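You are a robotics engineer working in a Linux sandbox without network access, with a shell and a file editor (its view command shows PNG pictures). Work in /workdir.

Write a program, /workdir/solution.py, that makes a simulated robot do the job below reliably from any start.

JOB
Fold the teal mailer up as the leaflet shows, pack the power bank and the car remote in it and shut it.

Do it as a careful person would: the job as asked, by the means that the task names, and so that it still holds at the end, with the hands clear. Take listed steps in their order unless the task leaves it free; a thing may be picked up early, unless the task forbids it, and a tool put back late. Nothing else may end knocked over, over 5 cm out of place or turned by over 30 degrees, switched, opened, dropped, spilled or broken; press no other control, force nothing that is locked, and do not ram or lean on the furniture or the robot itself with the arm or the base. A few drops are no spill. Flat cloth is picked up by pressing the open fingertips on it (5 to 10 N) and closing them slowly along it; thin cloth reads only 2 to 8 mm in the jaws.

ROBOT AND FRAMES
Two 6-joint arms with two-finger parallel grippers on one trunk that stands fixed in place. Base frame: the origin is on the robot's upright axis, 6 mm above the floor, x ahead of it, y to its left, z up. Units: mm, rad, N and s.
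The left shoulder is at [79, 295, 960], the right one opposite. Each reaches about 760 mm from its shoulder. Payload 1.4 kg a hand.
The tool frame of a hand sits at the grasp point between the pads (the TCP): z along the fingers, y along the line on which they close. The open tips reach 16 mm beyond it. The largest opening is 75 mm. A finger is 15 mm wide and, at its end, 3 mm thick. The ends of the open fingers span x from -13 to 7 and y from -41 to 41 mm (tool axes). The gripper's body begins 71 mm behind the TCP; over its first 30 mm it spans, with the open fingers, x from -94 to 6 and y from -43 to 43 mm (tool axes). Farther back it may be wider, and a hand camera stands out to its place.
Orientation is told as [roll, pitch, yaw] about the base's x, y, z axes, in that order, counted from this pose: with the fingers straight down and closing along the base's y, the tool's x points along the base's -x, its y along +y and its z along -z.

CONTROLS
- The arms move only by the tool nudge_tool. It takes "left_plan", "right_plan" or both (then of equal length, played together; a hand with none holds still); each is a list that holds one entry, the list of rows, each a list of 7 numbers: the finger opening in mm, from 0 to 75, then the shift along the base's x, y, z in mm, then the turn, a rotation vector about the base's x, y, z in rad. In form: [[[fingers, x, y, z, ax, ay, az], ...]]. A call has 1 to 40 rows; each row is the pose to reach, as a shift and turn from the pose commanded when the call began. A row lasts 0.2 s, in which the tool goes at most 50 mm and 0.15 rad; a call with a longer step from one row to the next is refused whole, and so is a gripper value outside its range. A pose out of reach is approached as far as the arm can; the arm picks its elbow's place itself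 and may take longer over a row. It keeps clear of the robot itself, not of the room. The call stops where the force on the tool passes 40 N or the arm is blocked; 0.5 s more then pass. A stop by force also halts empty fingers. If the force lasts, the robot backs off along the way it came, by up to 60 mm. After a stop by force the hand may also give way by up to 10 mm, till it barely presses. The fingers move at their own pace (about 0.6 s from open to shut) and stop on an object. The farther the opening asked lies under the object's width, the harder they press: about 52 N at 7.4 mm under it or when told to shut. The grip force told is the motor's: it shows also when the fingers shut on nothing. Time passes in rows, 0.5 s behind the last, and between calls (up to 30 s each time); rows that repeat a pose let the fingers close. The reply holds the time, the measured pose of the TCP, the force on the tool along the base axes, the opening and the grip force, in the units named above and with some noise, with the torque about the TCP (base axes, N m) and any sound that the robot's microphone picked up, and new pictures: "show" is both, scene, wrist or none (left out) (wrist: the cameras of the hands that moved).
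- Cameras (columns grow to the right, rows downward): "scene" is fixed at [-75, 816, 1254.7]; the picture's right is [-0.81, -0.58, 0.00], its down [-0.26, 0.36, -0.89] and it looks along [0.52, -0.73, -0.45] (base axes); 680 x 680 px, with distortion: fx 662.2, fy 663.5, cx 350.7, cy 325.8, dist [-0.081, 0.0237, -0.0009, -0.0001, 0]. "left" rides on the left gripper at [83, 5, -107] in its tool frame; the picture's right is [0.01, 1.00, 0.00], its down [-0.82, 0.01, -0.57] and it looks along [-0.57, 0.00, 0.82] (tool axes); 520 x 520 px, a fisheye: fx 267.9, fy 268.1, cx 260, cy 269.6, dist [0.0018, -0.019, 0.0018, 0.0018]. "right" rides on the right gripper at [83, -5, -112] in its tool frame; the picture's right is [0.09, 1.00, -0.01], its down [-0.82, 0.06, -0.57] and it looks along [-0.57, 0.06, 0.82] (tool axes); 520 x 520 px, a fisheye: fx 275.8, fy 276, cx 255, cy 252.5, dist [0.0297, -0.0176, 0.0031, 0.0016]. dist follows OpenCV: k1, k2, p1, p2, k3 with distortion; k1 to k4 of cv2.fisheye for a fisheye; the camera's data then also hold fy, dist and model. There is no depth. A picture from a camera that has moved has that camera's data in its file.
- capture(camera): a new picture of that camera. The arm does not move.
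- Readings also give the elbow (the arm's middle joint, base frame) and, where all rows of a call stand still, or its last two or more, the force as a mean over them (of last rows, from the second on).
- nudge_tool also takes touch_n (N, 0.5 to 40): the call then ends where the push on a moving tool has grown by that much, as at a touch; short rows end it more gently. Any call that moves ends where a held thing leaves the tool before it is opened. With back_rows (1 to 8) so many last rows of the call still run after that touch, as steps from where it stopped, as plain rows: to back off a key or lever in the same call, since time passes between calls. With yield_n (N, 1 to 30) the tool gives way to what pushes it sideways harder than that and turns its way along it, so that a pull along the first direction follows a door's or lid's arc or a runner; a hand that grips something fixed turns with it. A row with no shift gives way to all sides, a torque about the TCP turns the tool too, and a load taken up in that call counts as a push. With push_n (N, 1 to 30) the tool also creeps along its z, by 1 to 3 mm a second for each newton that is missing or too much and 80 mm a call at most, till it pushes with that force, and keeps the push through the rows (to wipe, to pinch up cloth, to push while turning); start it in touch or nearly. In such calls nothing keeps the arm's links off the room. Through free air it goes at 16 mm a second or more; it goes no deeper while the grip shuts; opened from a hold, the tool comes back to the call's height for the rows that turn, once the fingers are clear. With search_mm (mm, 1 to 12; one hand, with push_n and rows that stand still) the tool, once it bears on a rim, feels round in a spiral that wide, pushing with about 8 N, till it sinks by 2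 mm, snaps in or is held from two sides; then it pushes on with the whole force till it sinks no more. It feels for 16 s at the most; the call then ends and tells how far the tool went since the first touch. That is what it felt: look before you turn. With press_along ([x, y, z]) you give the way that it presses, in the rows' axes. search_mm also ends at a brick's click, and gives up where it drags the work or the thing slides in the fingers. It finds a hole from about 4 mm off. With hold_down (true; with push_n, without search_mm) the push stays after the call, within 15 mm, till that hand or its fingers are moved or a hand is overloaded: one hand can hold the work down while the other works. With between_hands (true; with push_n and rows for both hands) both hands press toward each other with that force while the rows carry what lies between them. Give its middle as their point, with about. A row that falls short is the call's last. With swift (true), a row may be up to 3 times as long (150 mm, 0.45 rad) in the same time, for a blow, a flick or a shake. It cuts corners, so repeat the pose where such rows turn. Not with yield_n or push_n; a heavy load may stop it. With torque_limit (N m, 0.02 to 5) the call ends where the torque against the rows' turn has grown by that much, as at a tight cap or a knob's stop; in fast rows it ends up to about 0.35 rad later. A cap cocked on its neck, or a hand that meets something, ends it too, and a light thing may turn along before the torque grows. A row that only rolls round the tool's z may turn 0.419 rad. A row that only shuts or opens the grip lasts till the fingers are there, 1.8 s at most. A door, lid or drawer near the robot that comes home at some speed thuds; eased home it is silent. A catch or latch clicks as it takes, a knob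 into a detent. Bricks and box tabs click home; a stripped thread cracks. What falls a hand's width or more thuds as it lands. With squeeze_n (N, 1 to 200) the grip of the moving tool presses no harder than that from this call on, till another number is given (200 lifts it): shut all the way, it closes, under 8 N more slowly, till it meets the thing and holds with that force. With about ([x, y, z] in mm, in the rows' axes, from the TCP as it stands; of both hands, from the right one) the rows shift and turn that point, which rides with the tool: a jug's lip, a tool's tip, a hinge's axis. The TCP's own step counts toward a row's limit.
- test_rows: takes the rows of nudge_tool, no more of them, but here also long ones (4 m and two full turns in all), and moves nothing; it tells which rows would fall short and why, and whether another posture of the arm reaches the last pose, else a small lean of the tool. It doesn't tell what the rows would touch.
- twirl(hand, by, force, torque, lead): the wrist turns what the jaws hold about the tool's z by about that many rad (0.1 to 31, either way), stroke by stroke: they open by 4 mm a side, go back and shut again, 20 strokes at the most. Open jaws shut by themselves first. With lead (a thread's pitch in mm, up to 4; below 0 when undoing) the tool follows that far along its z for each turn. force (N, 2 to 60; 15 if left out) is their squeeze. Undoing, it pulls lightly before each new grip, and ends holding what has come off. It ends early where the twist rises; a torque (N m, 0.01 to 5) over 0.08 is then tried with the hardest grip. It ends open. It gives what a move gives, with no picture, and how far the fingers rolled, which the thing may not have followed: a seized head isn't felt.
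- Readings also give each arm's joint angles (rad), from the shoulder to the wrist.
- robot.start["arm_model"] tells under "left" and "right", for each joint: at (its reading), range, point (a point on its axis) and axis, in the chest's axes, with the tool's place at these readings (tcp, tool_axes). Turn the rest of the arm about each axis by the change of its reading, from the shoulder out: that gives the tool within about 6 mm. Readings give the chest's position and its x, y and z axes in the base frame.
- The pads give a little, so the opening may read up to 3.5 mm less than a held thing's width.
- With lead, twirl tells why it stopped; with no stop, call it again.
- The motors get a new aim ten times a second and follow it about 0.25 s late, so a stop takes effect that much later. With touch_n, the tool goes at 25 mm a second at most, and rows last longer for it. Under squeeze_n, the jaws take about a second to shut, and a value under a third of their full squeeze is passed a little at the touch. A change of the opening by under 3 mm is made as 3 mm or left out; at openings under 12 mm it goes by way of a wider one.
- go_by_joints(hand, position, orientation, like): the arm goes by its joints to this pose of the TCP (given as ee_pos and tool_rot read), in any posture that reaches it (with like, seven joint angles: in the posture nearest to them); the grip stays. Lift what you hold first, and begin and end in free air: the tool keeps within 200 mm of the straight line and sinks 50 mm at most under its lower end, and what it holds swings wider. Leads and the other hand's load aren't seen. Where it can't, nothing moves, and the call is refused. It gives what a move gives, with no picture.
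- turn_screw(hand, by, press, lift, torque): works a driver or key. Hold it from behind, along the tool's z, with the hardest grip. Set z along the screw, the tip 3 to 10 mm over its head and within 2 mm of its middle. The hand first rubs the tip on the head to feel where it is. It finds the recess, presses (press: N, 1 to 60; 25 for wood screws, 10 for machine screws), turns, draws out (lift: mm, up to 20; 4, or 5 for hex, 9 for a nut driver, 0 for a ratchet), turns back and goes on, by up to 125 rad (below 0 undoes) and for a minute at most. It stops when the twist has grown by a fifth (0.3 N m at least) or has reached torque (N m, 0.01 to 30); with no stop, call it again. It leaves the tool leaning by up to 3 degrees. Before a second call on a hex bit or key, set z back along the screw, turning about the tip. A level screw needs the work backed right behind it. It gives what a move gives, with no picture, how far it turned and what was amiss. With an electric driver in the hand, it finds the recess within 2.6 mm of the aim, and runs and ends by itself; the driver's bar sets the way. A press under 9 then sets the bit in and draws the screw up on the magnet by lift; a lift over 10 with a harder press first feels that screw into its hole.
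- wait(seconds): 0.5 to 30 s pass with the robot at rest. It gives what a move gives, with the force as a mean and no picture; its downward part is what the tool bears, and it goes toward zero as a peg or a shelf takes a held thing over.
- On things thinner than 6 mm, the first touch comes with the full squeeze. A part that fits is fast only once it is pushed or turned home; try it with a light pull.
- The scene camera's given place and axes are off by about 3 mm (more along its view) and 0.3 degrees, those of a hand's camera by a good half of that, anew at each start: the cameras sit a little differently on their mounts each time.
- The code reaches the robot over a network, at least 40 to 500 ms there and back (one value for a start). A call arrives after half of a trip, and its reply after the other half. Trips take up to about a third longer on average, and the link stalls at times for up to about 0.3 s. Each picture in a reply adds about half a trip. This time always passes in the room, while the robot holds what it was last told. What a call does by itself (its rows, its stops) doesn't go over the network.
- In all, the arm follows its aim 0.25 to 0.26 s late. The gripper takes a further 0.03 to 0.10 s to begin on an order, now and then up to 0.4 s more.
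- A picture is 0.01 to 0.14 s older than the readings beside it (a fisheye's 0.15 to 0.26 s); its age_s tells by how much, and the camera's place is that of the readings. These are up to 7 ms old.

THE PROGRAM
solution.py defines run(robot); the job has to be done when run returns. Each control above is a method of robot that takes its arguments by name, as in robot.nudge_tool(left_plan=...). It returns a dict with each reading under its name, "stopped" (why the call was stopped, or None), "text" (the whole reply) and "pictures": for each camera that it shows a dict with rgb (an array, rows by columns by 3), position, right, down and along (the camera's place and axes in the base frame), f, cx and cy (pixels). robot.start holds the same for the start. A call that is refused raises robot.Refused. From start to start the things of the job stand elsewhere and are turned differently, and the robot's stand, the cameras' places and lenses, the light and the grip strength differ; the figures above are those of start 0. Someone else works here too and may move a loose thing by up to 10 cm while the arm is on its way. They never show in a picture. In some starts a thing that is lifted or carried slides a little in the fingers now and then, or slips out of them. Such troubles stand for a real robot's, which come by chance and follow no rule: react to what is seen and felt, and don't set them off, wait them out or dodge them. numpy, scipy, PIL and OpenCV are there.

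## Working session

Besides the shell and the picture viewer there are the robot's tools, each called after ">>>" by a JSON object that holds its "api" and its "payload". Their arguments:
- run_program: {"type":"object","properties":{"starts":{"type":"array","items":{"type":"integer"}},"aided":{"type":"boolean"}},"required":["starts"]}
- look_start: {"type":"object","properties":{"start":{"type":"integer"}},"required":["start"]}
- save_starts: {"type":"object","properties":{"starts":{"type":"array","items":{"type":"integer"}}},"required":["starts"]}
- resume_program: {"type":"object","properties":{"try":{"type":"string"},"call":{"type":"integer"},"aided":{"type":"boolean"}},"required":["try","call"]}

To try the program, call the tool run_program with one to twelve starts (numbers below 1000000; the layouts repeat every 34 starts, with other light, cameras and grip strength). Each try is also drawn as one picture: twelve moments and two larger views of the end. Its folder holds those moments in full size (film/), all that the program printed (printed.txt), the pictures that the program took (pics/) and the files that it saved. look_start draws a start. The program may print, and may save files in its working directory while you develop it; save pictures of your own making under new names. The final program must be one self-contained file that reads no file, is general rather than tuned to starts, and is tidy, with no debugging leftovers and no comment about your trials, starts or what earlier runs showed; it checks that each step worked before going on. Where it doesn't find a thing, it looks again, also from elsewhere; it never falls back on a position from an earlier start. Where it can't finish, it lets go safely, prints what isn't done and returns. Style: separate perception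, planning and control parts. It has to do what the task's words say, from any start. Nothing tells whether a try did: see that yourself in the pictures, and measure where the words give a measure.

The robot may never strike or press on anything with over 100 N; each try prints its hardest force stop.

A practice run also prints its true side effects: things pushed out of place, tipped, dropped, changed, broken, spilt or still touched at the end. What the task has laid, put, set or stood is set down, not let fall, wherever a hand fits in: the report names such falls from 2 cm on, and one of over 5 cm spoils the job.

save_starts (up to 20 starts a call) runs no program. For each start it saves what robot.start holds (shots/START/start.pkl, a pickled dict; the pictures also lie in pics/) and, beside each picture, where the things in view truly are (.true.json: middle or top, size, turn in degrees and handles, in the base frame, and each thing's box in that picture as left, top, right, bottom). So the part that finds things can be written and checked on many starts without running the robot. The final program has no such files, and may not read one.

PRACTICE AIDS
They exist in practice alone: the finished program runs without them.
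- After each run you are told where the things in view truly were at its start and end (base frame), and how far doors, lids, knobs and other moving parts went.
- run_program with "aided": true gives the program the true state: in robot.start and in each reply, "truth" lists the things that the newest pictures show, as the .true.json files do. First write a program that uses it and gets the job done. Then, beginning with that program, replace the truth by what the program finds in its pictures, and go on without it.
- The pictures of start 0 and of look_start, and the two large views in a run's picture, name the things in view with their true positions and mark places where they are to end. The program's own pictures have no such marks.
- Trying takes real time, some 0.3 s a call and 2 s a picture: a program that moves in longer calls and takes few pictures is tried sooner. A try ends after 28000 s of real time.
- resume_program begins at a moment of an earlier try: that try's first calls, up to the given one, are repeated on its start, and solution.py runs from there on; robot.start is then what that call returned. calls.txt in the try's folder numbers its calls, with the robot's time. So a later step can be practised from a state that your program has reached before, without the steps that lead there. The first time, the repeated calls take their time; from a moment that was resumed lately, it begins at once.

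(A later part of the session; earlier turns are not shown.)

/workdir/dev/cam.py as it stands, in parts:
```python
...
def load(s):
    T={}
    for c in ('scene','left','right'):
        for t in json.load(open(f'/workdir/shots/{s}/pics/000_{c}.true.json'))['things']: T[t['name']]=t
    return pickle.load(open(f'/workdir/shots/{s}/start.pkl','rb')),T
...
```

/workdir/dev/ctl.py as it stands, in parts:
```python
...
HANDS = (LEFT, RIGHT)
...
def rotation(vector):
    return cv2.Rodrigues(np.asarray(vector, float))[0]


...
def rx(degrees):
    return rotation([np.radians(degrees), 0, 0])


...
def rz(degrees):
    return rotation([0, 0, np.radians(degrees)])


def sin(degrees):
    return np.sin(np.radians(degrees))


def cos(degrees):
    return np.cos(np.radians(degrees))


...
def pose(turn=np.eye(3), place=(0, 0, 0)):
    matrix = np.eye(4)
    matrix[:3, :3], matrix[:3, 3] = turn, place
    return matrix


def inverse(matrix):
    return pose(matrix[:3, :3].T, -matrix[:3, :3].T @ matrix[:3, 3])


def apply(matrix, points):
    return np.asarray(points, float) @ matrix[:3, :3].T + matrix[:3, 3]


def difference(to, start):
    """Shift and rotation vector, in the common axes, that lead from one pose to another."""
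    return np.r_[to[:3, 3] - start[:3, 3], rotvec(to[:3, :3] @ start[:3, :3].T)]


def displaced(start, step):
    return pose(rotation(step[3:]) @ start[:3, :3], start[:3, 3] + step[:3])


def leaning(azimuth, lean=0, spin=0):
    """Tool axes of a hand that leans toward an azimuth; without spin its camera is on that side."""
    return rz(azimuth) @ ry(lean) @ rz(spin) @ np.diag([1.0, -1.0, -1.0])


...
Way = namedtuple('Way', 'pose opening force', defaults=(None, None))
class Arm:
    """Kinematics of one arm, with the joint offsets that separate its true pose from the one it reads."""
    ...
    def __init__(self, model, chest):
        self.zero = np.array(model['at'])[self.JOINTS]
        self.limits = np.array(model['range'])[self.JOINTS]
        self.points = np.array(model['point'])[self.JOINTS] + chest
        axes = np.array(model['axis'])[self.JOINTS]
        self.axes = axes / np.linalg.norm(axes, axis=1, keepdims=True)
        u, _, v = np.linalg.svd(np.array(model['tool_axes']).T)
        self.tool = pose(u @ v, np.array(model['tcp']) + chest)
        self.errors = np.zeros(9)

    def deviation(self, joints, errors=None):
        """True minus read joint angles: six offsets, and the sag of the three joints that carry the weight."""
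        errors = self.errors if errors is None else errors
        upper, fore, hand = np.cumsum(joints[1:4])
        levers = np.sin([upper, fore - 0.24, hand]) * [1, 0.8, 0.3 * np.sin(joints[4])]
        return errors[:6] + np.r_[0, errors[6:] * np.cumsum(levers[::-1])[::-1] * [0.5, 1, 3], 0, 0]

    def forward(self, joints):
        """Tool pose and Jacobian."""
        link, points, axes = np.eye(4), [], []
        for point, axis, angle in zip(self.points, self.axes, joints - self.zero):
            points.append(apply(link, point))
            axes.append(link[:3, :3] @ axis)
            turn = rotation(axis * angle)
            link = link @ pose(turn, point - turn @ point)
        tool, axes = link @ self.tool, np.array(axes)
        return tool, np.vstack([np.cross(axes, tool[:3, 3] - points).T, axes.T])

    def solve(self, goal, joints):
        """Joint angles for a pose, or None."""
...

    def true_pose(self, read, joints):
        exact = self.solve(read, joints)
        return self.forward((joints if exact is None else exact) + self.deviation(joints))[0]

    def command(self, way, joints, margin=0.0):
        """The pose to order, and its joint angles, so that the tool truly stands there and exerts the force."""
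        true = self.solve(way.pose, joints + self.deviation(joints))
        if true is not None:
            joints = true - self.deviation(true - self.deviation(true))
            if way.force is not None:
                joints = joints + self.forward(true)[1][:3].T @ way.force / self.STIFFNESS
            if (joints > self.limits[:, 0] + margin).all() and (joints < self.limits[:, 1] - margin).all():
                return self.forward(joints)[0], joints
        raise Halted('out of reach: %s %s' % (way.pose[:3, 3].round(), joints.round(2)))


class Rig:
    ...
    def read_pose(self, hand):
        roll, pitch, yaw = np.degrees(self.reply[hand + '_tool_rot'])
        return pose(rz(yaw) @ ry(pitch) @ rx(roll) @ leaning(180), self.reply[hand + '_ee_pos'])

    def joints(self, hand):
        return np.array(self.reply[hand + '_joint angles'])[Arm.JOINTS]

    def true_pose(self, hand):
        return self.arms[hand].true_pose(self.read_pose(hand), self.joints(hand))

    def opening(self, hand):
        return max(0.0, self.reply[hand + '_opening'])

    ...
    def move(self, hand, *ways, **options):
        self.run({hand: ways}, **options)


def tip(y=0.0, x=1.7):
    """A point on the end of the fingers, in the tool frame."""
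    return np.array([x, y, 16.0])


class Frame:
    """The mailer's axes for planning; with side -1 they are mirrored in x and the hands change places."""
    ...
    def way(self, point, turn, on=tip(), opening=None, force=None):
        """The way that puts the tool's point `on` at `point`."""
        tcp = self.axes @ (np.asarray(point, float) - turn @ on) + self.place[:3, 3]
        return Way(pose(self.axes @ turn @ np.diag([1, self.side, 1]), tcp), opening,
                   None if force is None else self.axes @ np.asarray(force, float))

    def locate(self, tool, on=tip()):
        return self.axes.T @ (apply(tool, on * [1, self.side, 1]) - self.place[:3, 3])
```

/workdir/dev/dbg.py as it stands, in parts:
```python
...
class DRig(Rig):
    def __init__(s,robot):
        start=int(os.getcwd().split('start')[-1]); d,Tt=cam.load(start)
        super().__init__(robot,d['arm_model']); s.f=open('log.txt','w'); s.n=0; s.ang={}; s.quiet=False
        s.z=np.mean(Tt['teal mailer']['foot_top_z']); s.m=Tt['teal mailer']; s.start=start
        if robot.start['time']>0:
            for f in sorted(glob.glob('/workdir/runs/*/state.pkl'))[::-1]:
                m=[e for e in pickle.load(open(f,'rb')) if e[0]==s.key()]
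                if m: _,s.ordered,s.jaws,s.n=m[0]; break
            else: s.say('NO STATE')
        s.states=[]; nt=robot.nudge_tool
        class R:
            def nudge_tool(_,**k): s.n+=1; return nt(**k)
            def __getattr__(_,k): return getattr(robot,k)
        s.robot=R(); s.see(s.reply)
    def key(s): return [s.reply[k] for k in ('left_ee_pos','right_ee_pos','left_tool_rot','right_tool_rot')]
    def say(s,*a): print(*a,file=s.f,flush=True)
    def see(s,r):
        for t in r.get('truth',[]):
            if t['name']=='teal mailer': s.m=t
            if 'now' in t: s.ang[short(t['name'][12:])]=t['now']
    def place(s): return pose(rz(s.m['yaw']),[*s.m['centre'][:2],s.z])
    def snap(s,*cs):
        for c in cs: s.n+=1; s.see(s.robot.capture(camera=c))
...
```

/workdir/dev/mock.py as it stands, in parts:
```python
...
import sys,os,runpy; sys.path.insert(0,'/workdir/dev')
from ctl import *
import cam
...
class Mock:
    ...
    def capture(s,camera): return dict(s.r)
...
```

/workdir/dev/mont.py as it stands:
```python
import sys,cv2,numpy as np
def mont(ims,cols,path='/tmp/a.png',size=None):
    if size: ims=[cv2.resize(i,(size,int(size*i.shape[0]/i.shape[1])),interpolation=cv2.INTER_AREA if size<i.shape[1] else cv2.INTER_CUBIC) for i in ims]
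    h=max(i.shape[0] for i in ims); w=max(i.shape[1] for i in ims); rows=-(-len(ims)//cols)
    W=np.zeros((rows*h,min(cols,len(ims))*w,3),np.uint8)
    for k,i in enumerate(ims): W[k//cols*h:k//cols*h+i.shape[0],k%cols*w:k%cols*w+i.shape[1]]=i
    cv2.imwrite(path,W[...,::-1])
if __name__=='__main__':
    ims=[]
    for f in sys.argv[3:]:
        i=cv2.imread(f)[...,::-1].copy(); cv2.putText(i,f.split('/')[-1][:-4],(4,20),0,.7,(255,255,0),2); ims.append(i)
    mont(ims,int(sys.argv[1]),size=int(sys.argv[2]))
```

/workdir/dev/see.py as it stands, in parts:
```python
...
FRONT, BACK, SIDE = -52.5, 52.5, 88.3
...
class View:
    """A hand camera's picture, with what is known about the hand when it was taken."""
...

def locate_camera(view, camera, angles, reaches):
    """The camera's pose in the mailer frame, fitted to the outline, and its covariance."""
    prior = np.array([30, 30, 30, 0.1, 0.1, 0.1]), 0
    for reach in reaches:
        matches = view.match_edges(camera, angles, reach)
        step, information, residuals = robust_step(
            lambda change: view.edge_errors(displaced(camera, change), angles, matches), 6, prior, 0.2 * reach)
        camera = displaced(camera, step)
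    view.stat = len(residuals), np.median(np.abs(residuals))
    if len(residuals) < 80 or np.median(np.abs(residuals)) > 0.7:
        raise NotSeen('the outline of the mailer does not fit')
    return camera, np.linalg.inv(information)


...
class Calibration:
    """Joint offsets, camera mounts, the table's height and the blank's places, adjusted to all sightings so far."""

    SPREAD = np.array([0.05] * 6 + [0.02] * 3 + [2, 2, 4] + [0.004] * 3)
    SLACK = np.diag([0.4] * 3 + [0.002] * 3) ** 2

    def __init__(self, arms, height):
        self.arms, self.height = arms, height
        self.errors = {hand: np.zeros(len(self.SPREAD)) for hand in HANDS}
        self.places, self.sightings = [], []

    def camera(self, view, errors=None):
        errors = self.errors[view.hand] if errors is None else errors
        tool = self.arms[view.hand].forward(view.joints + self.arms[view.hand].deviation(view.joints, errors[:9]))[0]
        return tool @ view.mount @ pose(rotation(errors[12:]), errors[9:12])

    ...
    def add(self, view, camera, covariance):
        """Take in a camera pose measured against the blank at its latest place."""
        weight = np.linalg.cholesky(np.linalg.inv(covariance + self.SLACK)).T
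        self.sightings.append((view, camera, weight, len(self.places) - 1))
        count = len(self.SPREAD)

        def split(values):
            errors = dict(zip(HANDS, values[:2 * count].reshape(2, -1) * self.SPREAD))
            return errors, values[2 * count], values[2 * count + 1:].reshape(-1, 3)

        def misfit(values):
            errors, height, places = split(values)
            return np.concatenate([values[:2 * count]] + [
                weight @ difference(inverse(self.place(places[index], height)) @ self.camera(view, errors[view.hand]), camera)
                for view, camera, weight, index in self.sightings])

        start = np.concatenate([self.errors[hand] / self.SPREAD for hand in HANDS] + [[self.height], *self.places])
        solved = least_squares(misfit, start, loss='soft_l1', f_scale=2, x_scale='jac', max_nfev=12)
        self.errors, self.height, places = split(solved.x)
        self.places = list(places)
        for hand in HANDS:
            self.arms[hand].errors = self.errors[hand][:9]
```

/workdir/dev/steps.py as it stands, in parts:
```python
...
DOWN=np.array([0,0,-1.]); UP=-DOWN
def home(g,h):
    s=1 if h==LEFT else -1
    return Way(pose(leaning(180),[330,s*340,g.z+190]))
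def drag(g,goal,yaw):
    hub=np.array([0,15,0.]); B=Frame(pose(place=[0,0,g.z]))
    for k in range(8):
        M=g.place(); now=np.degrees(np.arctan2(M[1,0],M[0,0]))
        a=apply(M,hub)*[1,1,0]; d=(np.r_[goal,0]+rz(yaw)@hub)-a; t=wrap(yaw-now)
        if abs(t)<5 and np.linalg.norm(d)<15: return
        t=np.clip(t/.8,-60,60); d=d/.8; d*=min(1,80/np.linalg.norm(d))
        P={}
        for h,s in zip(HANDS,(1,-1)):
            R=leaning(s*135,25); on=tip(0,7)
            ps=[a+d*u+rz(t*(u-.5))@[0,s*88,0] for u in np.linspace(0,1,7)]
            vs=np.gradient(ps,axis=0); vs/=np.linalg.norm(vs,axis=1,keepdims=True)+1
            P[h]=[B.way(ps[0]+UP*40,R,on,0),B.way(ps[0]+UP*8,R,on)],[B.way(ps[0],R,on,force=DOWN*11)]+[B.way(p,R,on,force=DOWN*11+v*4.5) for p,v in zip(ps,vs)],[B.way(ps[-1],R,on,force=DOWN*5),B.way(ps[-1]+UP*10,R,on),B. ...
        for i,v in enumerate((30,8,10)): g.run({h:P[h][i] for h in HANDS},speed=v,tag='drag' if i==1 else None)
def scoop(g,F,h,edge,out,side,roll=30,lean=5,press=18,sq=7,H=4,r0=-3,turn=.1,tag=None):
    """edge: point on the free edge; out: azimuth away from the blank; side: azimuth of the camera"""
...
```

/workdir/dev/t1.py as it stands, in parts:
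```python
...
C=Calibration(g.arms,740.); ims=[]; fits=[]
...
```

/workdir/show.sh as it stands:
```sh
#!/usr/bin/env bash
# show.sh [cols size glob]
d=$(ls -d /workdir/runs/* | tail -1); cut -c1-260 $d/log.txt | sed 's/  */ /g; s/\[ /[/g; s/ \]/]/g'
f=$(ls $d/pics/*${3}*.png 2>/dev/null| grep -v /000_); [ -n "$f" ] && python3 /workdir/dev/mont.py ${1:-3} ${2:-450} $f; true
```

```bash
cd /workdir && python - <<'E'
s=open('dev/ctl.py').read()
s=s.replace("self.errors = np.zeros(9)","self.errors = np.zeros(15)")
s=s.replace("errors[6:] * np.cumsum","errors[6:9] * np.cumsum")
s=s.replace('''    def forward(self, joints):''','''    def mounting(self, errors=None):
        """The transform from the arm's nominal place to its true one."""
        shoulder = pose(place=self.points[0])
        return displaced(shoulder, (self.errors if errors is None else errors)[9:15]) @ inverse(shoulder)

    def forward(self, joints):''')
s=s.replace('''    def true_pose(self, read, joints):
        exact = self.solve(read, joints)
        return self.forward((joints if exact is None else exact) + self.deviation(joints))[0]
''','''    def true_pose(self, joints, errors=None):
        return self.mounting(errors) @ self.forward(joints + self.deviation(joints, errors))[0]
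''')
s=s.replace("true = self.solve(way.pose, joints","true = self.solve(inverse(self.mounting()) @ way.pose, joints")
s=s.replace('''        return np.array(self.reply[hand + '_joint angles'])[Arm.JOINTS]
''','''        """The joint angles, refined by the tool's pose, which reads more steadily."""
        rough = np.array(self.reply[hand + '_joint angles'])[Arm.JOINTS]
        exact = self.arms[hand].solve(self.read_pose(hand), rough)
        return rough if exact is None else exact
''')
s=s.replace("true_pose(self.read_pose(hand), self.joints(hand))","true_pose(self.joints(hand))")
open('dev/ctl.py','w').write(s)
s=open('dev/see.py').read()
s=s.replace("SPREAD = np.array([0.05] * 6 + [0.02] * 3 + [2, 2, 4] + [0.004] * 3)","SPREAD = np.array([0.015] * 3 + [0.05, 0.015, 0.06] + [0.015] * 3 + [6, 4, 3, 0.008, 0.015, 0.01] + [2, 2, 3] + [0.005] * 3)")
s=s.replace('''        tool = self.arms[view.hand].forward(view.joints + self.arms[view.hand].deviation(view.joints, errors[:9]))[0]
        return tool @ view.mount @ pose(rotation(errors[12:]), errors[9:12])''','''        return self.arms[view.hand].true_pose(view.joints, errors) @ view.mount @ pose(rotation(errors[18:]), errors[15:18])''')
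s=s.replace("self.errors[hand][:9]","self.errors[hand][:15]")
open('dev/see.py','w').write(s)
E
cat > dev/truecal.py <<'E'
import sys; sys.path.insert(0,'/workdir/dev')
from see import *
import pickle,cam,os
np.set_printoptions(suppress=True,linewidth=220,precision=1)
def truecal(C,M):
    out={}
    for h in HANDS:
        L=[s for s in C.sightings if s[0].hand==h]
        f=lambda p:np.concatenate([p]+[w@difference(inverse(M)@C.camera(v,p*C.SPREAD),c) for v,c,w,_ in L])
        s=least_squares(f,np.zeros(21),loss='soft_l1',f_scale=2); out[h]=s.x*C.SPREAD
        r=np.array([apply(inverse(M)@C.camera(v,out[h])@inverse(v.mount),tip())-apply(c@inverse(v.mount),tip()) for v,c,w,_ in L])
        print(h,round(s.cost),s.x,np.linalg.norm(r,axis=1))
    return out
if __name__=='__main__':
  o={}
  for n in (27,0):
    m=cam.load(n)[1]['teal mailer']; o[n]=truecal(pickle.load(open('runs/027_start%d/cal.pkl'%n,'rb')),pose(rz(m['yaw']),[*m['centre'][:2],np.mean(m['foot_top_z'])]))
  pickle.dump(o,open('dev/cal.pkl','wb'))
E
python dev/t1.py runs/027_start0 | grep -v tip | tail -4 & python dev/t1.py runs/027_start27 | grep -v tip | tail -4; wait; python dev/truecal.py
sed -i "s/^        if robot.start\['time'\]>0:/        s.cal=pickle.load(open('\/workdir\/dev\/cal.pkl','rb')).get(start)\n        for h in HANDS if s.cal else (): s.arms[h].errors=s.cal[h][:15]\n&/" dev/dbg.py
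```

```text
right (0, 0, 0, 0) 220 0.15 move [ 0.1  0.4 -0.3] [-0. -0. -0.] sd [0.7 0.8 0.5] 2.2s [454.7  -2.2  78.2] 737.4
right shut 213 0.10 move [ 0.3 -0.2 -0.9] [ 0.4 -0.3 -0.2] sd [0.9 1.1 1. ] 2.7s [454.6  -2.4  78.2] 737.5
left [-0.4 -0.  -0.1  3.5  0.1 -3.3  0.7  0.3  0.8] [ 4.2  1.3 -1.5] [  0.   -0.6   0.2 -31.9 147.8  62.1  -0.4   0.2   0.2]
right [ 0.5  0.2 -0.  -1.1 -0.5  4.1  0.7  0.5  0.6] [-4.2 -1.3  1.5] [ -0.3  -1.1   0.2 -44.7 161.1 -57.4  -0.2  -0.    0.1]
right (0, 0, 0, 0) 207 0.10 move [ 0.7  0.9 -0.5] [-0.   0.1 -0. ] sd [1.  0.9 0.7] 2.2s [447.4 -14.6 -89.9] 734.5
right shut 193 0.08 move [-1.   1.5 -2.5] [-0.1  0.6  0. ] sd [1.  1.2 2.1] 2.7s [447.1 -14.8 -90. ] 734.9
left [-0.4  0.1  0.2  2.3 -0.1  4.1  1.   0.1  0.8] [3.1 2.4 0.8] [  0.3  -0.8   0.2 -55.   10.6  17.6  -0.2   0.2   0.2]
right [ 0.2 -0.1  0.  -0.5 -0.7  0.1  0.7  0.3  0.6] [-3.1 -2.4 -0.8] [ -0.4  -1.    0.1 194.9  86.3 -51.7  -0.3   0.2   0. ]
left 89 [ 0.3  0.2  0.2  0.8 -0.1  1.2  1.1  0.1  0.9  2.3  1.8 -0.1  0.7 -0.9 -0.2 -0.5  0.1  0.1 -0.9  0.7  0.8] [1.9 3.4 1.1 0.3 0.2 1.2 3.3 0.6 4.7 2.3 1.3 1.5 3.6 4.3]
right 37 [-0.6 -0.1  0.  -0.2 -0.8  0.   0.8  0.3  0.6 -0.6  0.6 -0.7 -0.9 -1.1 -0.4  1.7  0.7 -0.3 -0.9  0.6  0. ] [0.5 2.6 0.7 0.6 0.6 0.9 1.9 0.7 0.4 0.8 1.3 1.  1.1 2.9]
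left 44 [ 0.4 -0.  -0.2  1.2  0.2 -1.   0.7  0.3  0.9  2.6  0.4 -1.1  0.  -0.7 -0.3 -0.3  1.3  0.4 -1.3  0.7  0.6] [0.5 1.7 0.8 0.4 0.4 0.7 1.5 0.4 0.5 1.1 1.7 1.  1.5 1.6]
right 27 [-0.4  0.3 -0.1 -0.4 -0.6  1.2  0.8  0.5  0.7 -0.8 -0.2 -0.1 -0.8 -1.2 -0.3 -0.4  1.4 -0.3 -0.8 -0.1  0.2] [1.3 0.5 0.6 0.2 0.3 0.7 1.3 0.6 0.7 0.9 0.4 0.3 0.3 0.9]
```

```bash
cd /workdir && python - <<'E'
s=open('dev/dbg.py').read()
s=s.replace("from ctl import *","from see import *")
s=s.replace("    def snap(s,*cs):","""    def view(s,h):
        s.n+=1; r=s.robot.capture(camera=h); s.see(r)
        return View(r['pictures'][h],h,s.read_pose(h),s.joints(h),s.opening(h))
    def sight(s,h,angles={},side=1):
        if 'mock' in os.getcwd(): return Frame(s.place(),side)
        v=s.view(h); e=s.cal[h]; c=s.true_pose(h)@v.mount@pose(rotation(e[18:]),e[15:18])
        try: m=locate_camera(v,inverse(s.place())@c,angles,(12,8,5,3,3,2))[0]
        except NotSeen as e: s.say('not seen',e); return Frame(s.place(),side)
        P=c@inverse(m); t=s.true_pose(h); s.say('  sight',h,(Frame(P).locate(t)-Frame(s.place()).locate(t)).round(1),np.degrees(difference(inverse(s.place())@P,np.eye(4))[3:]).round(1))
        return Frame(P,side)
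    def snap(s,*cs):""")
open('dev/dbg.py','w').write(s)
s=open('dev/steps.py').read()
s=s.replace("""        for i,v in enumerate((30,8,10)): g.run({h:P[h][i] for h in HANDS},speed=v,tag='drag' if i==1 else None)
""","""        for i,v in enumerate((30,8)): g.run({h:P[h][i] for h in HANDS},speed=v,tag='drag' if i==1 else None)
        up={}
        for h in HANDS:
            T=g.true_pose(h); up[h]=[Way(displaced(T,np.r_[UP*z,0,0,0])) for z in (1,12,45)]
        g.run(up,speed=15,tag=' up')
""").replace("v*4.5","v*7")
open('dev/steps.py','w').write(s)
E
cat > solution.py <<'E'
import sys; sys.path.insert(0,'/workdir/dev')
from dbg import *
from steps import *
def run(robot):
  g=DRig(robot)
  try:
    g.run({h:[home(g,h)] for h in HANDS})
    drag(g,[400,-55],0)
    g.run({h:[home(g,h)] for h in HANDS},tag='home'); g.snap('scene')
  except Halted as e: g.say('HALT',e)
E
python dev/mock.py 27
```

```text
mock ok, 97 s []
```

>>> {"api": "run_program", "payload": {"starts": [27], "aided": true}}

```text
start 27: the program ran to its end; ended at 71 s after 27 calls; force stops 0; side effects: none; picture: runs/028_start27/film.png
truly, at the start (base frame, mm): teal mailer middle [452.0, -17.0, 734.0], turned -91.0 degrees; power bank middle [521.0, 287.0, 740.0], turned -98.0 degrees; teal mailer inside top [456.0, -17.0, 735.0], turned -91.0 degrees; car remote middle [495.0, -349.0, 741.0], turned -1.0 degrees; teal mailer left front ear middle [373.0, 91.0, 734.0], turned to -0.0 degrees (shut 90.0, open 0.0); teal mailer front wall middle [371.0, -17.0, 734.0], turned to 0.0 degrees (shut 90.0, open 0.0); teal mailer left outer wall middle [453.0, 100.0, 734.0], turned to -0.0 degrees (shut 90.0, open 0.0); teal mailer left wall top middle [454.0,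 132.0, 734.0], turned to 0.0 degrees (shut 90.0, open 0.0); teal mailer right front ear middle [371.0, -124.0, 734.0], turned to -0.0 degrees (shut 90.0, open 0.0); teal mailer left inner wall middle [454.0, 164.0, 734.0], turned to 0.0 degrees (shut 90.0, open 0.0); teal mailer right outer wall middle [451.0, -135.0, 734.0], turned to -0.0 degrees (shut 90.0, open 0.0); teal mailer right wall top middle [451.0, -167.0, 734.0], turned to 0.0 degrees (shut 90.0, open 0.0); teal mailer right inner wall middle [450.0, -199.0, 734.0], turned to 0.0 degrees (shut 90.0, open 0.0); teal mailer left back ear middle [533.0, 90.0, 734.0], turned to 0.0 degrees (shut 90.0, open 0.0); teal mailer back wall middle [534.0, -18.0, 734.0], turned to -0.0 degrees (shut 90.0, open 0.0); teal mailer right back ear middle [531.0, -126.0, 734.0], turned to 0.0 degrees (shut 90.0, open 0.0)
truly, at the end (base frame, mm): teal mailer middle [406.0, -51.0, 734.0], turned -10.0 degrees; power bank middle [521.0, 287.0, 740.0], turned -98.0 degrees; teal mailer inside top [407.0, -47.0, 735.0], turned -10.0 degrees; car remote middle [495.0, -349.0, 741.0], turned -1.0 degrees; teal mailer tuck flap middle [446.0, 183.0, 734.0], turned to 0.0 degrees (shut 90.0, open 0.0); teal mailer left lid wing middle [337.0, 125.0, 734.0], turned to 0.1 degrees (shut 90.0, open 0.0); teal mailer front wall middle [392.0, -131.0, 734.0], turned to -0.0 degrees (shut 90.0, open 0.0); teal mailer left front ear middle [286.0, -112.0, 734.0], turned to 0.1 degrees (shut 90.0, open 0.0); teal mailer lid middle [433.0, 108.0, 734.0], turned to 0.0 degrees (shut 90.0, open 0.0); teal mailer right front ear middle [499.0, -148.0, 734.0], turned to 0.0 degrees (shut 90.0, open 0.0); teal mailer left back ear middle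 [313.0, 46.0, 734.0], turned to 0.2 degrees (shut 90.0, open 0.0); teal mailer left outer wall middle [290.0, -31.0, 734.0], turned to 0.0 degrees (shut 90.0, open 0.0); teal mailer right lid wing middle [530.0, 92.0, 734.0], turned to 0.1 degrees (shut 90.0, open 0.0); teal mailer back wall middle [420.0, 29.0, 734.0], turned to -0.0 degrees (shut 90.0, open 0.0); teal mailer left wall top middle [258.0, -26.0, 734.0], turned to 0.0 degrees (shut 90.0, open 0.0); teal mailer right outer wall middle [522.0, -71.0, 734.0], turned to 0.1 degrees (shut 90.0, open 0.0)
truly, parts that move: teal mailer left front ear turns from 90 (shut) to 0 (open) degrees: -0 at the start, -0 to 0.1 on the way, 0.1 at the end; teal mailer front wall turns from 90 (shut) to 0 (open) degrees: 0 at the start, 0 to 0 on the way, -0 at the end; teal mailer left outer wall turns from 90 (shut) to 0 (open) degrees: -0 at the start, -0 to -0 on the way, 0 at the end; teal mailer left wall top turns from 90 (shut) to 0 (open) degrees: 0 at the start, 0 to 0 on the way, 0 at the end; teal mailer right front ear turns from 90 (shut) to 0 (open) degrees: -0 at the start, -0 to -0 on the way, 0 at the end; teal mailer left inner wall turns from 90 (shut) to 0 (open) degrees: 0 at the start, 0 to 0 on the way, 0 at the end; teal mailer right outer wall turns from 90 (shut) to 0 (open) degrees: -0 at the start, -0 to 0.1 on the way, 0.1 at the end; teal mailer right wall top turns from 90 (shut) to 0 (open) degrees: 0 at the start, 0 to 0 on the way, 0 at the end
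```

```bash
cd /workdir && bash show.sh 1 600
```

```text
3 drag l e[4 -12 -1] F[1 3 13] o0/41 r e[2 5 -1] F[2 0 3] o0/41 |430 -36 734 y-67 t0|
4 up l e[-1 1 -1] F[-1 0 -1] o0/41 r e[1 0 -1] F[0 2 -1] o0/41 |429 -36 734 y-67 t0|
6 drag l e[-3 -6 -1] F[4 2 7] o0/41 r e[5 11 1] F[1 2 -1] o0/42 |394 -43 734 y-37 t0|
7 up l e[0 0 -2] F[1 0 -2] o0/42 r e[1 0 -1] F[-1 -2 -1] o0/42 |392 -43 734 y-37 t0|
9 drag l e[3 2 0] F[3 4 10] o0/42 r e[-20 -7 -1] F[-8 -6 18] o0/42 |404 -43 734 y-21 t0|
10 up l e[0 1 -1] F[1 -1 0] o0/41 r e[-1 -1 -1] F[-1 -1 0] o0/41 |406 -43 734 y-19 t0|
12 drag l e[1 1 0] F[5 3 9] o0/42 r e[-17 -2 -1] F[-7 1 16] o0/41 |407 -45 734 y-15 t0|
13 up l e[0 2 0] F[1 0 -2] o0/42 r e[-2 -1 1] F[-2 -1 -1] o0/42 |407 -45 734 y-15 t0|
15 drag l e[3 3 0] F[5 3 8] o0/42 r e[-16 -2 -1] F[-9 -1 17] o0/42 |407 -47 734 y-13 t0|
16 up l e[-1 2 0] F[2 -1 -1] o0/41 r e[-1 1 -1] F[0 2 -1] o0/42 |407 -47 734 y-13 t0|
18 drag l e[5 2 0] F[4 3 9] o0/42 r e[-9 -3 -1] F[-7 1 15] o0/41 |406 -51 734 y-10 t0|
19 up l e[1 1 -1] F[0 0 -2] o0/41 r e[-1 1 -1] F[2 -1 -2] o0/41 |406 -51 734 y-10 t0|
21 drag l e[3 4 0] F[7 3 8] o0/41 r e[-12 -3 -1] F[-8 -2 17] o0/42 |406 -51 734 y-10 t0|
22 up l e[-1 1 -2] F[1 -1 -1] o0/42 r e[-1 1 -1] F[0 0 -1] o0/41 |406 -51 734 y-10 t0|
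24 drag l e[5 3 0] F[6 2 10] o0/41 r e[-12 -5 -1] F[-10 -3 19] o0/41 |406 -51 734 y-10 t0|
25 up l e[0 0 -2] F[2 -1 -2] o0/42 r e[0 2 0] F[1 0 -2] o0/41 |406 -51 734 y-10 t0|
26 home l e[-3 -2 1] F[-2 -1 0] o0/41 r e[1 0 1] F[2 0 0] o0/42 |406 -51 734 y-10 t0|
```

```bash
cd /workdir && cat > solution.py <<'E'
import sys; sys.path.insert(0,'/workdir/dev')
from dbg import *
from steps import *
def run(robot):
  g=DRig(robot); L,R=HANDS
  try:
    F=Frame(g.place()); RL=rx(-30)@leaning(180,10); RR=rx(12)@leaning(180,10)
    g.run({L:[F.way([0,35,40],RL,tip(0,7),0)],R:[F.way([30,-118,30],RR,tip(-37.5,7),75)]},dwell=1)
    FL,FR=g.sight(L),g.sight(R); B=tip(-37.5,7)
    g.move(L,FL.way([0,35,8],RL,tip(0,7)),FL.way([0,35,1.5],RL,tip(0,7),force=DOWN*20),speed=6,tag='hold')
    for N in (4,7,10):
      arc=lambda a,r=58,n=N:FR.way([30,FRONT-r*cos(a),r*sin(a)-1.5],RR,B,force=np.array([0,cos(a),-sin(a)])*n)
      g.move(R,FR.way([30,-116,8],RR,B),FR.way([30,-116,-1.5],RR,B,force=DOWN*2),speed=6,tag='down')
      g.move(R,FR.way([30,-110.5,-1.5],RR,B,force=[0,N,-2]),speed=4,tag='push',show='wrist')
      for a in (4,12,25): g.move(R,arc(a),speed=2,tag='arc%d'%a,show='wrist')
      g.move(R,FR.way([30,-125,30],RR,B),tag='off')
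  except Halted as e: g.say('HALT',e)
E
python dev/mock.py 27 406 -51 -10
```

```text
mock ok, 36 s []
```

>>> {"api": "resume_program", "payload": {"try": "028_start27", "call": 26, "aided": true}}

```text
start 27: the program ran to its end; ended at 109 s after 22 calls; force stops 0; side effects: post box is still touched; picture: runs/029_start27/film.png
truly, at the start (base frame, mm): teal mailer middle [452.0, -17.0, 734.0], turned -91.0 degrees; power bank middle [521.0, 287.0, 740.0], turned -98.0 degrees; teal mailer inside top [456.0, -17.0, 735.0], turned -91.0 degrees; car remote middle [495.0, -349.0, 741.0], turned -1.0 degrees; teal mailer left front ear middle [373.0, 91.0, 734.0], turned to -0.0 degrees (shut 90.0, open 0.0); teal mailer front wall middle [371.0, -17.0, 734.0], turned to 0.0 degrees (shut 90.0, open 0.0); teal mailer left outer wall middle [453.0, 100.0, 734.0], turned to -0.0 degrees (shut 90.0, open 0.0); teal mailer left wall top middle [454.0, 132.0, 734.0], turned to 0.0 degrees (shut 90.0, open 0.0); teal mailer right front ear middle [371.0, -124.0, 734.0], turned to -0.0 degrees (shut 90.0, open 0.0); teal mailer left inner wall middle [454.0, 164.0, 734.0], turned to 0.0 degrees (shut 90.0, open 0.0); teal mailer right outer wall middle [451.0, -135.0, 734.0], turned to -0.0 degrees (shut 90.0, open 0.0); teal mailer right wall top middle [451.0, -167.0, 734.0], turned to 0.0 degrees (shut 90.0, open 0.0); teal mailer right inner wall middle [450.0, -199.0, 734.0], turned to 0.0 degrees (shut 90.0, open 0.0); teal mailer left back ear middle [533.0, 90.0, 734.0], turned to 0.0 degrees (shut 90.0, open 0.0); teal mailer back wall middle [534.0, -18.0, 734.0], turned to -0.0 degrees (shut 90.0, open 0.0); teal mailer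 right back ear middle [531.0, -126.0, 734.0], turned to 0.0 degrees (shut 90.0, open 0.0)
truly, at the end (base frame, mm): teal mailer middle [406.0, -51.0, 734.0], turned -9.0 degrees; power bank middle [521.0, 287.0, 740.0], turned -98.0 degrees; teal mailer inside top [407.0, -47.0, 735.0], turned -9.0 degrees; car remote middle [495.0, -349.0, 741.0], turned -1.0 degrees; teal mailer back wall middle [420.0, 30.0, 734.0], turned to 0.1 degrees (shut 90.0, open 0.0); teal mailer front wall middle [393.0, -131.0, 734.0], turned to 0.3 degrees (shut 90.0, open 0.0); teal mailer right front ear middle [499.0, -147.0, 734.0], turned to 0.0 degrees (shut 90.0, open 0.0); teal mailer right back ear middle [526.0, 11.0, 734.0], turned to 0.1 degrees (shut 90.0, open 0.0); teal mailer lid middle [433.0, 109.0, 734.0], turned to -0.0 degrees (shut 90.0, open 0.0); teal mailer left back ear middle [313.0, 46.0, 734.0], turned to 0.2 degrees (shut 90.0, open 0.0); teal mailer right outer wall middle [522.0, -70.0, 734.0], turned to 0.1 degrees (shut 90.0, open 0.0); teal mailer left outer wall middle [290.0, -31.0, 734.0], turned to 0.1 degrees (shut 90.0, open 0.0); teal mailer left front ear middle [287.0, -112.0, 734.0], turned to 0.1 degrees (shut 90.0, open 0.0); teal mailer right lid wing middle [530.0, 93.0, 734.0], turned to 0.1 degrees (shut 90.0, open 0.0); teal mailer right wall top middle [554.0, -75.0, 734.0], turned to -0.0 degrees (shut 90.0, open 0.0); teal mailer left lid wing middle [336.0, 125.0, 734.0], turned to 0.1 degrees (shut 90.0, open 0.0)
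truly, parts that move: teal mailer left front ear turns from 90 (shut) to 0 (open) degrees: -0 at the start, -0 to 0.1 on the way, 0.1 at the end; teal mailer front wall turns from 90 (shut) to 0 (open) degrees: 0 at the start, 0 to 7.1 on the way, 0.3 at the end; teal mailer left outer wall turns from 90 (shut) to 0 (open) degrees: -0 at the start, -0 to 0.1 on the way, 0.1 at the end; teal mailer left wall top turns from 90 (shut) to 0 (open) degrees: 0 at the start, 0 to 0 on the way, 0 at the end; teal mailer right front ear turns from 90 (shut) to 0 (open) degrees: -0 at the start, -0 to -0 on the way, 0 at the end; teal mailer left inner wall turns from 90 (shut) to 0 (open) degrees: 0 at the start, 0 to 0 on the way, 0 at the end; teal mailer right outer wall turns from 90 (shut) to 0 (open) degrees: -0 at the start, -0 to 0.1 on the way, 0.1 at the end; teal mailer right wall top turns from 90 (shut) to 0 (open) degrees: 0 at the start, 0 to 0 on the way, -0 at the end
```

```bash
cd /workdir && bash show.sh 5 380
```

```text
NO STATE
 sight left [2.9 2.9 0.5] [-0. -0.1 -0.1]
 sight right [6.8 -0. 11.] [0.2 -7.2 -0.]
4 hold l e[-1 7 -3] F[0 3 20] o0/42 |406 -51 734 y-10 t0|
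5 down r e[-4 -2 6] F[-6 -3 31] o75/0 |406 -51 734 y-10 t0|
6 push r e[-4 -5 7] F[-4 -6 33] o75/0 |406 -51 734 y-10 t0|
7 arc4 r e[-2 -5 5] F[-3 -5 25] o75/0 |406 -51 734 y-10 t0|
8 arc12 r e[-1 -5 0] F[1 -3 5] o75/0 |406 -51 734 y-10 t0|
9 arc25 r e[0 6 0] F[0 0 -1] o75/0 |406 -51 734 y-10 t0|
10 off r e[-3 1 0] F[3 2 -1] o75/0 |406 -51 734 y-10 t0|
11 down r e[-4 -3 7] F[-6 -2 32] o75/0 |406 -51 734 y-10 t0|
12 push r e[-4 -5 7] F[-5 -9 34] o75/0 |406 -51 734 y-10 t0|
13 arc4 r e[-3 -5 5] F[-4 -9 24] o75/0 |406 -51 734 y-10 t0|
14 arc12 r e[0 2 1] F[2 -3 3] o75/0 |406 -51 734 y-10 t0|
15 arc25 r e[1 -2 -4] F[1 -5 -2] o75/0 |406 -51 734 y-10 t0| fw=7
16 off r e[-1 0 -1] F[-3 -1 0] o75/0 |406 -51 734 y-10 t0| fw=0
17 down r e[-6 -3 7] F[-5 -3 32] o75/0 |406 -51 734 y-10 t0|
18 push r e[-6 -4 7] F[-6 -12 34] o75/0 |406 -51 734 y-10 t0|
19 arc4 r e[-5 -4 6] F[-5 -11 25] o75/1 |406 -51 734 y-10 t0|
20 arc12 r e[-2 3 1] F[-1 -5 2] o75/1 |406 -51 734 y-10 t0|
21 arc25 r e[0 0 -5] F[0 -7 -4] o75/0 |406 -51 734 y-9 t0| fw=6
22 off r e[-2 1 -2] F[0 1 0] o75/0 |406 -51 734 y-9 t0| fw=0
```

```bash
cd /workdir && python - <<'E'
s=open('dev/see.py').read()
s=s.replace("def locate_camera(view, camera, angles, reaches):","def locate_camera(view, camera, angles, reaches, spread=(30, 30, 30, 0.1, 0.1, 0.1)):")
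s=s.replace("""    prior = np.array([30, 30, 30, 0.1, 0.1, 0.1]), 0
    for reach in reaches:
""","""    expected = camera
    for reach in reaches:
        prior = np.array(spread), difference(expected, camera)
""")
open('dev/see.py','w').write(s)
s=open('dev/dbg.py').read()
s=s.replace("(12,8,5,3,3,2))","(12,8,5,3,3,2),(4,4,1.5,.005,.005,.02))")
s=s.replace("if e[0]==s.key()]","if np.abs((np.array(e[0])-s.key())*[[1],[1],[100],[100]]).max()<1]").replace("=m[0]; break","=min(m,key=lambda e:np.abs(np.array(e[0])-s.key()).sum()); break")
open('dev/dbg.py','w').write(s)
E
cat > solution.py <<'E'
import sys; sys.path.insert(0,'/workdir/dev')
from dbg import *
from steps import *
def run(robot):
  g=DRig(robot); L,R=HANDS
  try:
    F=Frame(g.place()); RL=rx(-30)@leaning(180,10); RR=rx(12)@leaning(180,10)
    g.run({L:[F.way([0,35,40],RL,tip(0,7),0)],R:[F.way([30,-118,30],RR,tip(-37.5,7),75)]},dwell=1)
    FL,FR=g.sight(L),g.sight(R); B=tip(-37.5,7)
    g.move(L,FL.way([0,35,8],RL,tip(0,7)),FL.way([0,35,1.5],RL,tip(0,7),force=DOWN*20),speed=6,tag='hold')
    for N,As in ((3,(4,12,25)),(5,(4,12,25)),(8,(4,12,25,40,55))):
      arc=lambda a,r=58,n=N:FR.way([30,FRONT-r*cos(a),r*sin(a)-1.5],RR,B,force=np.array([0,cos(a),-sin(a)])*n)
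      g.move(R,FR.way([30,-116,8],RR,B),FR.way([30,-116,-1.5],RR,B,force=DOWN*2),speed=6,tag='down')
      g.move(R,FR.way([30,-110.5,-1.5],RR,B,force=[0,N,-2]),speed=4,tag='push',show='wrist')
      for a in As: g.move(R,arc(a),speed=2,tag='arc%d'%a,show='wrist')
      g.move(R,FR.way([30,-125,30],RR,B),tag='off',show='wrist')
  except Halted as e: g.say('HALT',e)
E
python dev/mock.py 27 406 -51 -10
```

```text
mock ok, 38 s []
```

>>> {"api": "resume_program", "payload": {"try": "028_start27", "call": 26, "aided": true}}

```text
start 27: the program ran to its end; ended at 112 s after 24 calls; force stops 0; side effects: post box is still touched; picture: runs/030_start27/film.png
truly, at the start (base frame, mm): teal mailer middle [452.0, -17.0, 734.0], turned -91.0 degrees; power bank middle [521.0, 287.0, 740.0], turned -98.0 degrees; teal mailer inside top [456.0, -17.0, 735.0], turned -91.0 degrees; car remote middle [495.0, -349.0, 741.0], turned -1.0 degrees; teal mailer left front ear middle [373.0, 91.0, 734.0], turned to -0.0 degrees (shut 90.0, open 0.0); teal mailer front wall middle [371.0, -17.0, 734.0], turned to 0.0 degrees (shut 90.0, open 0.0); teal mailer left outer wall middle [453.0, 100.0, 734.0], turned to -0.0 degrees (shut 90.0, open 0.0); teal mailer left wall top middle [454.0, 132.0, 734.0], turned to 0.0 degrees (shut 90.0, open 0.0); teal mailer right front ear middle [371.0, -124.0, 734.0], turned to -0.0 degrees (shut 90.0, open 0.0); teal mailer left inner wall middle [454.0, 164.0, 734.0], turned to 0.0 degrees (shut 90.0, open 0.0); teal mailer right outer wall middle [451.0, -135.0, 734.0], turned to -0.0 degrees (shut 90.0, open 0.0); teal mailer right wall top middle [451.0, -167.0, 734.0], turned to 0.0 degrees (shut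 90.0, open 0.0); teal mailer right inner wall middle [450.0, -199.0, 734.0], turned to 0.0 degrees (shut 90.0, open 0.0); teal mailer left back ear middle [533.0, 90.0, 734.0], turned to 0.0 degrees (shut 90.0, open 0.0); teal mailer back wall middle [534.0, -18.0, 734.0], turned to -0.0 degrees (shut 90.0, open 0.0); teal mailer right back ear middle [531.0, -126.0, 734.0], turned to 0.0 degrees (shut 90.0, open 0.0)
truly, at the end (base frame, mm): teal mailer middle [406.0, -51.0, 734.0], turned -10.0 degrees; power bank middle [521.0, 287.0, 740.0], turned -98.0 degrees; teal mailer inside top [407.0, -47.0, 735.0], turned -10.0 degrees; car remote middle [495.0, -349.0, 741.0], turned -1.0 degrees; teal mailer back wall middle [420.0, 29.0, 734.0], turned to -0.0 degrees (shut 90.0, open 0.0); teal mailer front wall middle [392.0, -131.0, 734.0], turned to 0.0 degrees (shut 90.0, open 0.0); teal mailer right front ear middle [499.0, -148.0, 734.0], turned to 0.1 degrees (shut 90.0, open 0.0); teal mailer right back ear middle [526.0, 10.0, 734.0], turned to 0.1 degrees (shut 90.0, open 0.0); teal mailer lid middle [433.0, 108.0, 734.0], turned to 0.3 degrees (shut 90.0, open 0.0); teal mailer left back ear middle [313.0, 46.0, 734.0], turned to 0.2 degrees (shut 90.0, open 0.0); teal mailer right outer wall middle [522.0, -71.0, 734.0], turned to 0.3 degrees (shut 90.0, open 0.0); teal mailer left outer wall middle [290.0, -31.0, 734.0], turned to 0.3 degrees (shut 90.0, open 0.0); teal mailer right lid wing middle [530.0, 92.0, 734.0], turned to 0.1 degrees (shut 90.0, open 0.0); teal mailer left front ear middle [286.0, -112.0, 734.0], turned to 0.1 degrees (shut 90.0, open 0.0); teal mailer left lid wing middle [336.0, 125.0, 734.0], turned to 0.1 degrees (shut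 90.0, open 0.0); teal mailer right wall top middle [554.0, -76.0, 734.0], turned to -0.1 degrees (shut 90.0, open 0.0)
truly, parts that move: teal mailer left front ear turns from 90 (shut) to 0 (open) degrees: -0 at the start, -0 to 0.1 on the way, 0.1 at the end; teal mailer front wall turns from 90 (shut) to 0 (open) degrees: 0 at the start, 0 to 9.4 on the way, 0 at the end; teal mailer left outer wall turns from 90 (shut) to 0 (open) degrees: -0 at the start, -0 to 0.8 on the way, 0.3 at the end; teal mailer left wall top turns from 90 (shut) to 0 (open) degrees: 0 at the start, 0 to 0 on the way, -0 at the end; teal mailer right front ear turns from 90 (shut) to 0 (open) degrees: -0 at the start, -0 to 0.1 on the way, 0.1 at the end; teal mailer left inner wall turns from 90 (shut) to 0 (open) degrees: 0 at the start, 0 to 0 on the way, 0 at the end; teal mailer right outer wall turns from 90 (shut) to 0 (open) degrees: -0 at the start, -0 to 0.8 on the way, 0.3 at the end; teal mailer right wall top turns from 90 (shut) to 0 (open) degrees: 0 at the start, -0.1 to 0 on the way, -0.1 at the end
```

```bash
cd /workdir && bash show.sh 5 380
```

```text
 sight left [2.8 2.5 0.5] [-0.1 0. -0.2]
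 sight right [1.7 -0.7 -0.8] [-0. -0.1 -0.1]
30 hold l e[-4 6 -3] F[-3 3 20] o0/42 |406 -51 734 y-10 t0|
31 down r e[-1 -2 0] F[1 0 1] o75/0 |406 -51 734 y-10 t0|
32 push r e[0 1 0] F[-1 -3 2] o75/0 |406 -51 734 y-10 t0|
33 arc4 r e[0 1 -2] F[0 -1 -2] o75/0 |406 -51 734 y-10 t0| fw=2
34 arc12 r e[3 6 1] F[0 0 -1] o75/0 |406 -51 734 y-10 t0|
35 arc25 r e[2 6 1] F[-1 -1 -1] o75/0 |406 -51 734 y-10 t0|
36 off r e[0 1 1] F[4 1 -2] o75/0 |406 -51 734 y-10 t0|
37 down r e[-1 -1 0] F[-3 -1 0] o75/0 |406 -51 734 y-10 t0|
38 push r e[0 2 0] F[-1 -4 2] o75/0 |406 -51 734 y-10 t0|
39 arc4 r e[0 2 -1] F[0 -4 -3] o75/0 |406 -51 734 y-10 t0|
40 arc12 r e[0 1 -2] F[2 -2 -2] o75/0 |406 -51 735 y-10 t1| fw=8
41 arc25 r e[0 -2 -3] F[0 -4 -2] o75/0 |406 -51 738 y-10 t4| fw=9 bw=4
42 off r e[0 0 0] F[3 1 -2] o75/0 |406 -51 734 y-10 t0| fw=-0 bw=-0
43 down r e[-2 -1 0] F[1 0 1] o75/0 |406 -51 734 y-10 t0|
44 push r e[1 3 1] F[2 -4 3] o75/0 |406 -51 734 y-10 t0|
45 arc4 r e[1 3 -1] F[0 -6 -1] o75/1 |406 -51 734 y-10 t0| fw=2
46 arc12 r e[1 2 -2] F[1 -6 -2] o75/0 |406 -51 734 y-10 t0| fw=8
47 arc25 r e[5 17 3] F[2 1 0] o75/0 |406 -51 734 y-10 t0| fw=0
48 arc40 r e[3 14 1] F[-2 -2 0] o75/0 |406 -51 734 y-10 t0|
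49 arc55 r e[1 8 0] F[-1 -1 0] o75/0 |406 -51 734 y-10 t0|
50 off r e[1 -1 -1] F[2 1 -1] o75/0 |406 -51 734 y-10 t0|
```

```bash
cd /workdir && cat > solution.py <<'E'
import sys; sys.path.insert(0,'/workdir/dev')
from dbg import *
from steps import *
def run(robot):
  g=DRig(robot); L,R=HANDS
  try:
    F=Frame(g.place()); RL=rx(-25)@leaning(180,10); RR=lambda b:rx(b)@leaning(180,10)
    g.run({L:[F.way([0,-5,40],RL,tip(0,7),0)],R:[F.way([30,-118,30],RR(25),tip(-37.5,7),75)]},dwell=1)
    FL,FR=g.sight(L),g.sight(R); B=tip(-37.5,7)
    g.move(L,FL.way([0,-5,8],RL,tip(0,7)),FL.way([0,-5,1.5],RL,tip(0,7),force=DOWN*22),speed=6,tag='hold')
    arc=lambda a,n,b,r=58:FR.way([30,FRONT-r*cos(a),r*sin(a)-.3],RR(b),B,force=np.array([0,cos(a),-sin(a)])*n)
    g.move(R,FR.way([30,-116,8],RR(25),B),FR.way([30,-116,-.5],RR(25),B,force=DOWN*3),speed=6,tag='down')
    g.move(R,FR.way([30,-110.5,-.5],RR(25),B,force=[0,8,-3]),speed=4,tag='push',show='wrist')
    for a in ((6,8,25),(12,9,28),(20,9,35),(30,8,45),(45,4,45),(60,0,40,50),(75,0,30,48),(90,0,20,45)): g.move(R,arc(*a),speed=3,tag='arc%d'%a[0],show='wrist')
    g.snap('scene')
    g.move(R,arc(20,0,25),tag='off',show='wrist')
  except Halted as e: g.say('HALT',e)
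E
python dev/mock.py 27 406 -51 -10
```

```text
mock ok, 25 s []
```

>>> {"api": "resume_program", "payload": {"try": "028_start27", "call": 26, "aided": true}}

```text
start 27: the program ran to its end; ended at 97 s after 14 calls; force stops 0; side effects: post box is still touched; picture: runs/031_start27/film.png
truly, at the start (base frame, mm): teal mailer middle [452.0, -17.0, 734.0], turned -91.0 degrees; power bank middle [521.0, 287.0, 740.0], turned -98.0 degrees; teal mailer inside top [456.0, -17.0, 735.0], turned -91.0 degrees; car remote middle [495.0, -349.0, 741.0], turned -1.0 degrees; teal mailer left front ear middle [373.0, 91.0, 734.0], turned to -0.0 degrees (shut 90.0, open 0.0); teal mailer front wall middle [371.0, -17.0, 734.0], turned to 0.0 degrees (shut 90.0, open 0.0); teal mailer left outer wall middle [453.0, 100.0, 734.0], turned to -0.0 degrees (shut 90.0, open 0.0); teal mailer left wall top middle [454.0, 132.0, 734.0], turned to 0.0 degrees (shut 90.0, open 0.0); teal mailer right front ear middle [371.0, -124.0, 734.0], turned to -0.0 degrees (shut 90.0, open 0.0); teal mailer left inner wall middle [454.0, 164.0, 734.0], turned to 0.0 degrees (shut 90.0, open 0.0); teal mailer right outer wall middle [451.0, -135.0, 734.0], turned to -0.0 degrees (shut 90.0, open 0.0); teal mailer right wall top middle [451.0, -167.0, 734.0], turned to 0.0 degrees (shut 90.0, open 0.0); teal mailer right inner wall middle [450.0, -199.0, 734.0], turned to 0.0 degrees (shut 90.0, open 0.0); teal mailer left back ear middle [533.0, 90.0, 734.0], turned to 0.0 degrees (shut 90.0, open 0.0); teal mailer back wall middle [534.0, -18.0, 734.0], turned to -0.0 degrees (shut 90.0, open 0.0); teal mailer right back ear middle [531.0, -126.0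, 734.0], turned to 0.0 degrees (shut 90.0, open 0.0)
truly, at the end (base frame, mm): teal mailer middle [406.0, -51.0, 734.0], turned -10.0 degrees; power bank middle [521.0, 287.0, 740.0], turned -98.0 degrees; teal mailer inside top [407.0, -47.0, 735.0], turned -10.0 degrees; car remote middle [495.0, -349.0, 741.0], turned -1.0 degrees; teal mailer back wall middle [420.0, 29.0, 734.0], turned to -0.0 degrees (shut 90.0, open 0.0); teal mailer front wall middle [392.0, -131.0, 734.0], turned to 0.7 degrees (shut 90.0, open 0.0); teal mailer right front ear middle [499.0, -148.0, 734.0], turned to 0.0 degrees (shut 90.0, open 0.0); teal mailer right outer wall middle [522.0, -71.0, 734.0], turned to 0.1 degrees (shut 90.0, open 0.0); teal mailer left outer wall middle [290.0, -31.0, 734.0], turned to 0.0 degrees (shut 90.0, open 0.0); teal mailer right back ear middle [526.0, 10.0, 734.0], turned to 0.1 degrees (shut 90.0, open 0.0); teal mailer left back ear middle [313.0, 46.0, 734.0], turned to 0.2 degrees (shut 90.0, open 0.0); teal mailer right wall top middle [554.0, -77.0, 734.0], turned to 0.0 degrees (shut 90.0, open 0.0); teal mailer left front ear middle [286.0, -112.0, 734.0], turned to 0.1 degrees (shut 90.0, open 0.0); teal mailer lid middle [433.0, 108.0, 734.0], turned to 0.0 degrees (shut 90.0, open 0.0); teal mailer left wall top middle [258.0, -26.0, 734.0], turned to 0.0 degrees (shut 90.0, open 0.0); teal mailer right inner wall middle [585.0, -82.0, 734.0], turned to -0.0 degrees (shut 90.0, open 0.0)
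truly, parts that move: teal mailer left front ear turns from 90 (shut) to 0 (open) degrees: -0 at the start, -0 to 0.1 on the way, 0.1 at the end; teal mailer front wall turns from 90 (shut) to 0 (open) degrees: 0 at the start, 0 to 4.8 on the way, 0.7 at the end; teal mailer left outer wall turns from 90 (shut) to 0 (open) degrees: -0 at the start, -0 to -0 on the way, 0 at the end; teal mailer left wall top turns from 90 (shut) to 0 (open) degrees: 0 at the start, 0 to 0 on the way, 0 at the end; teal mailer right front ear turns from 90 (shut) to 0 (open) degrees: -0 at the start, -0 to -0 on the way, 0 at the end; teal mailer left inner wall turns from 90 (shut) to 0 (open) degrees: 0 at the start, 0 to 0 on the way, 0 at the end; teal mailer right outer wall turns from 90 (shut) to 0 (open) degrees: -0 at the start, -0 to 0.1 on the way, 0.1 at the end; teal mailer right wall top turns from 90 (shut) to 0 (open) degrees: 0 at the start, 0 to 0 on the way, 0 at the end
```

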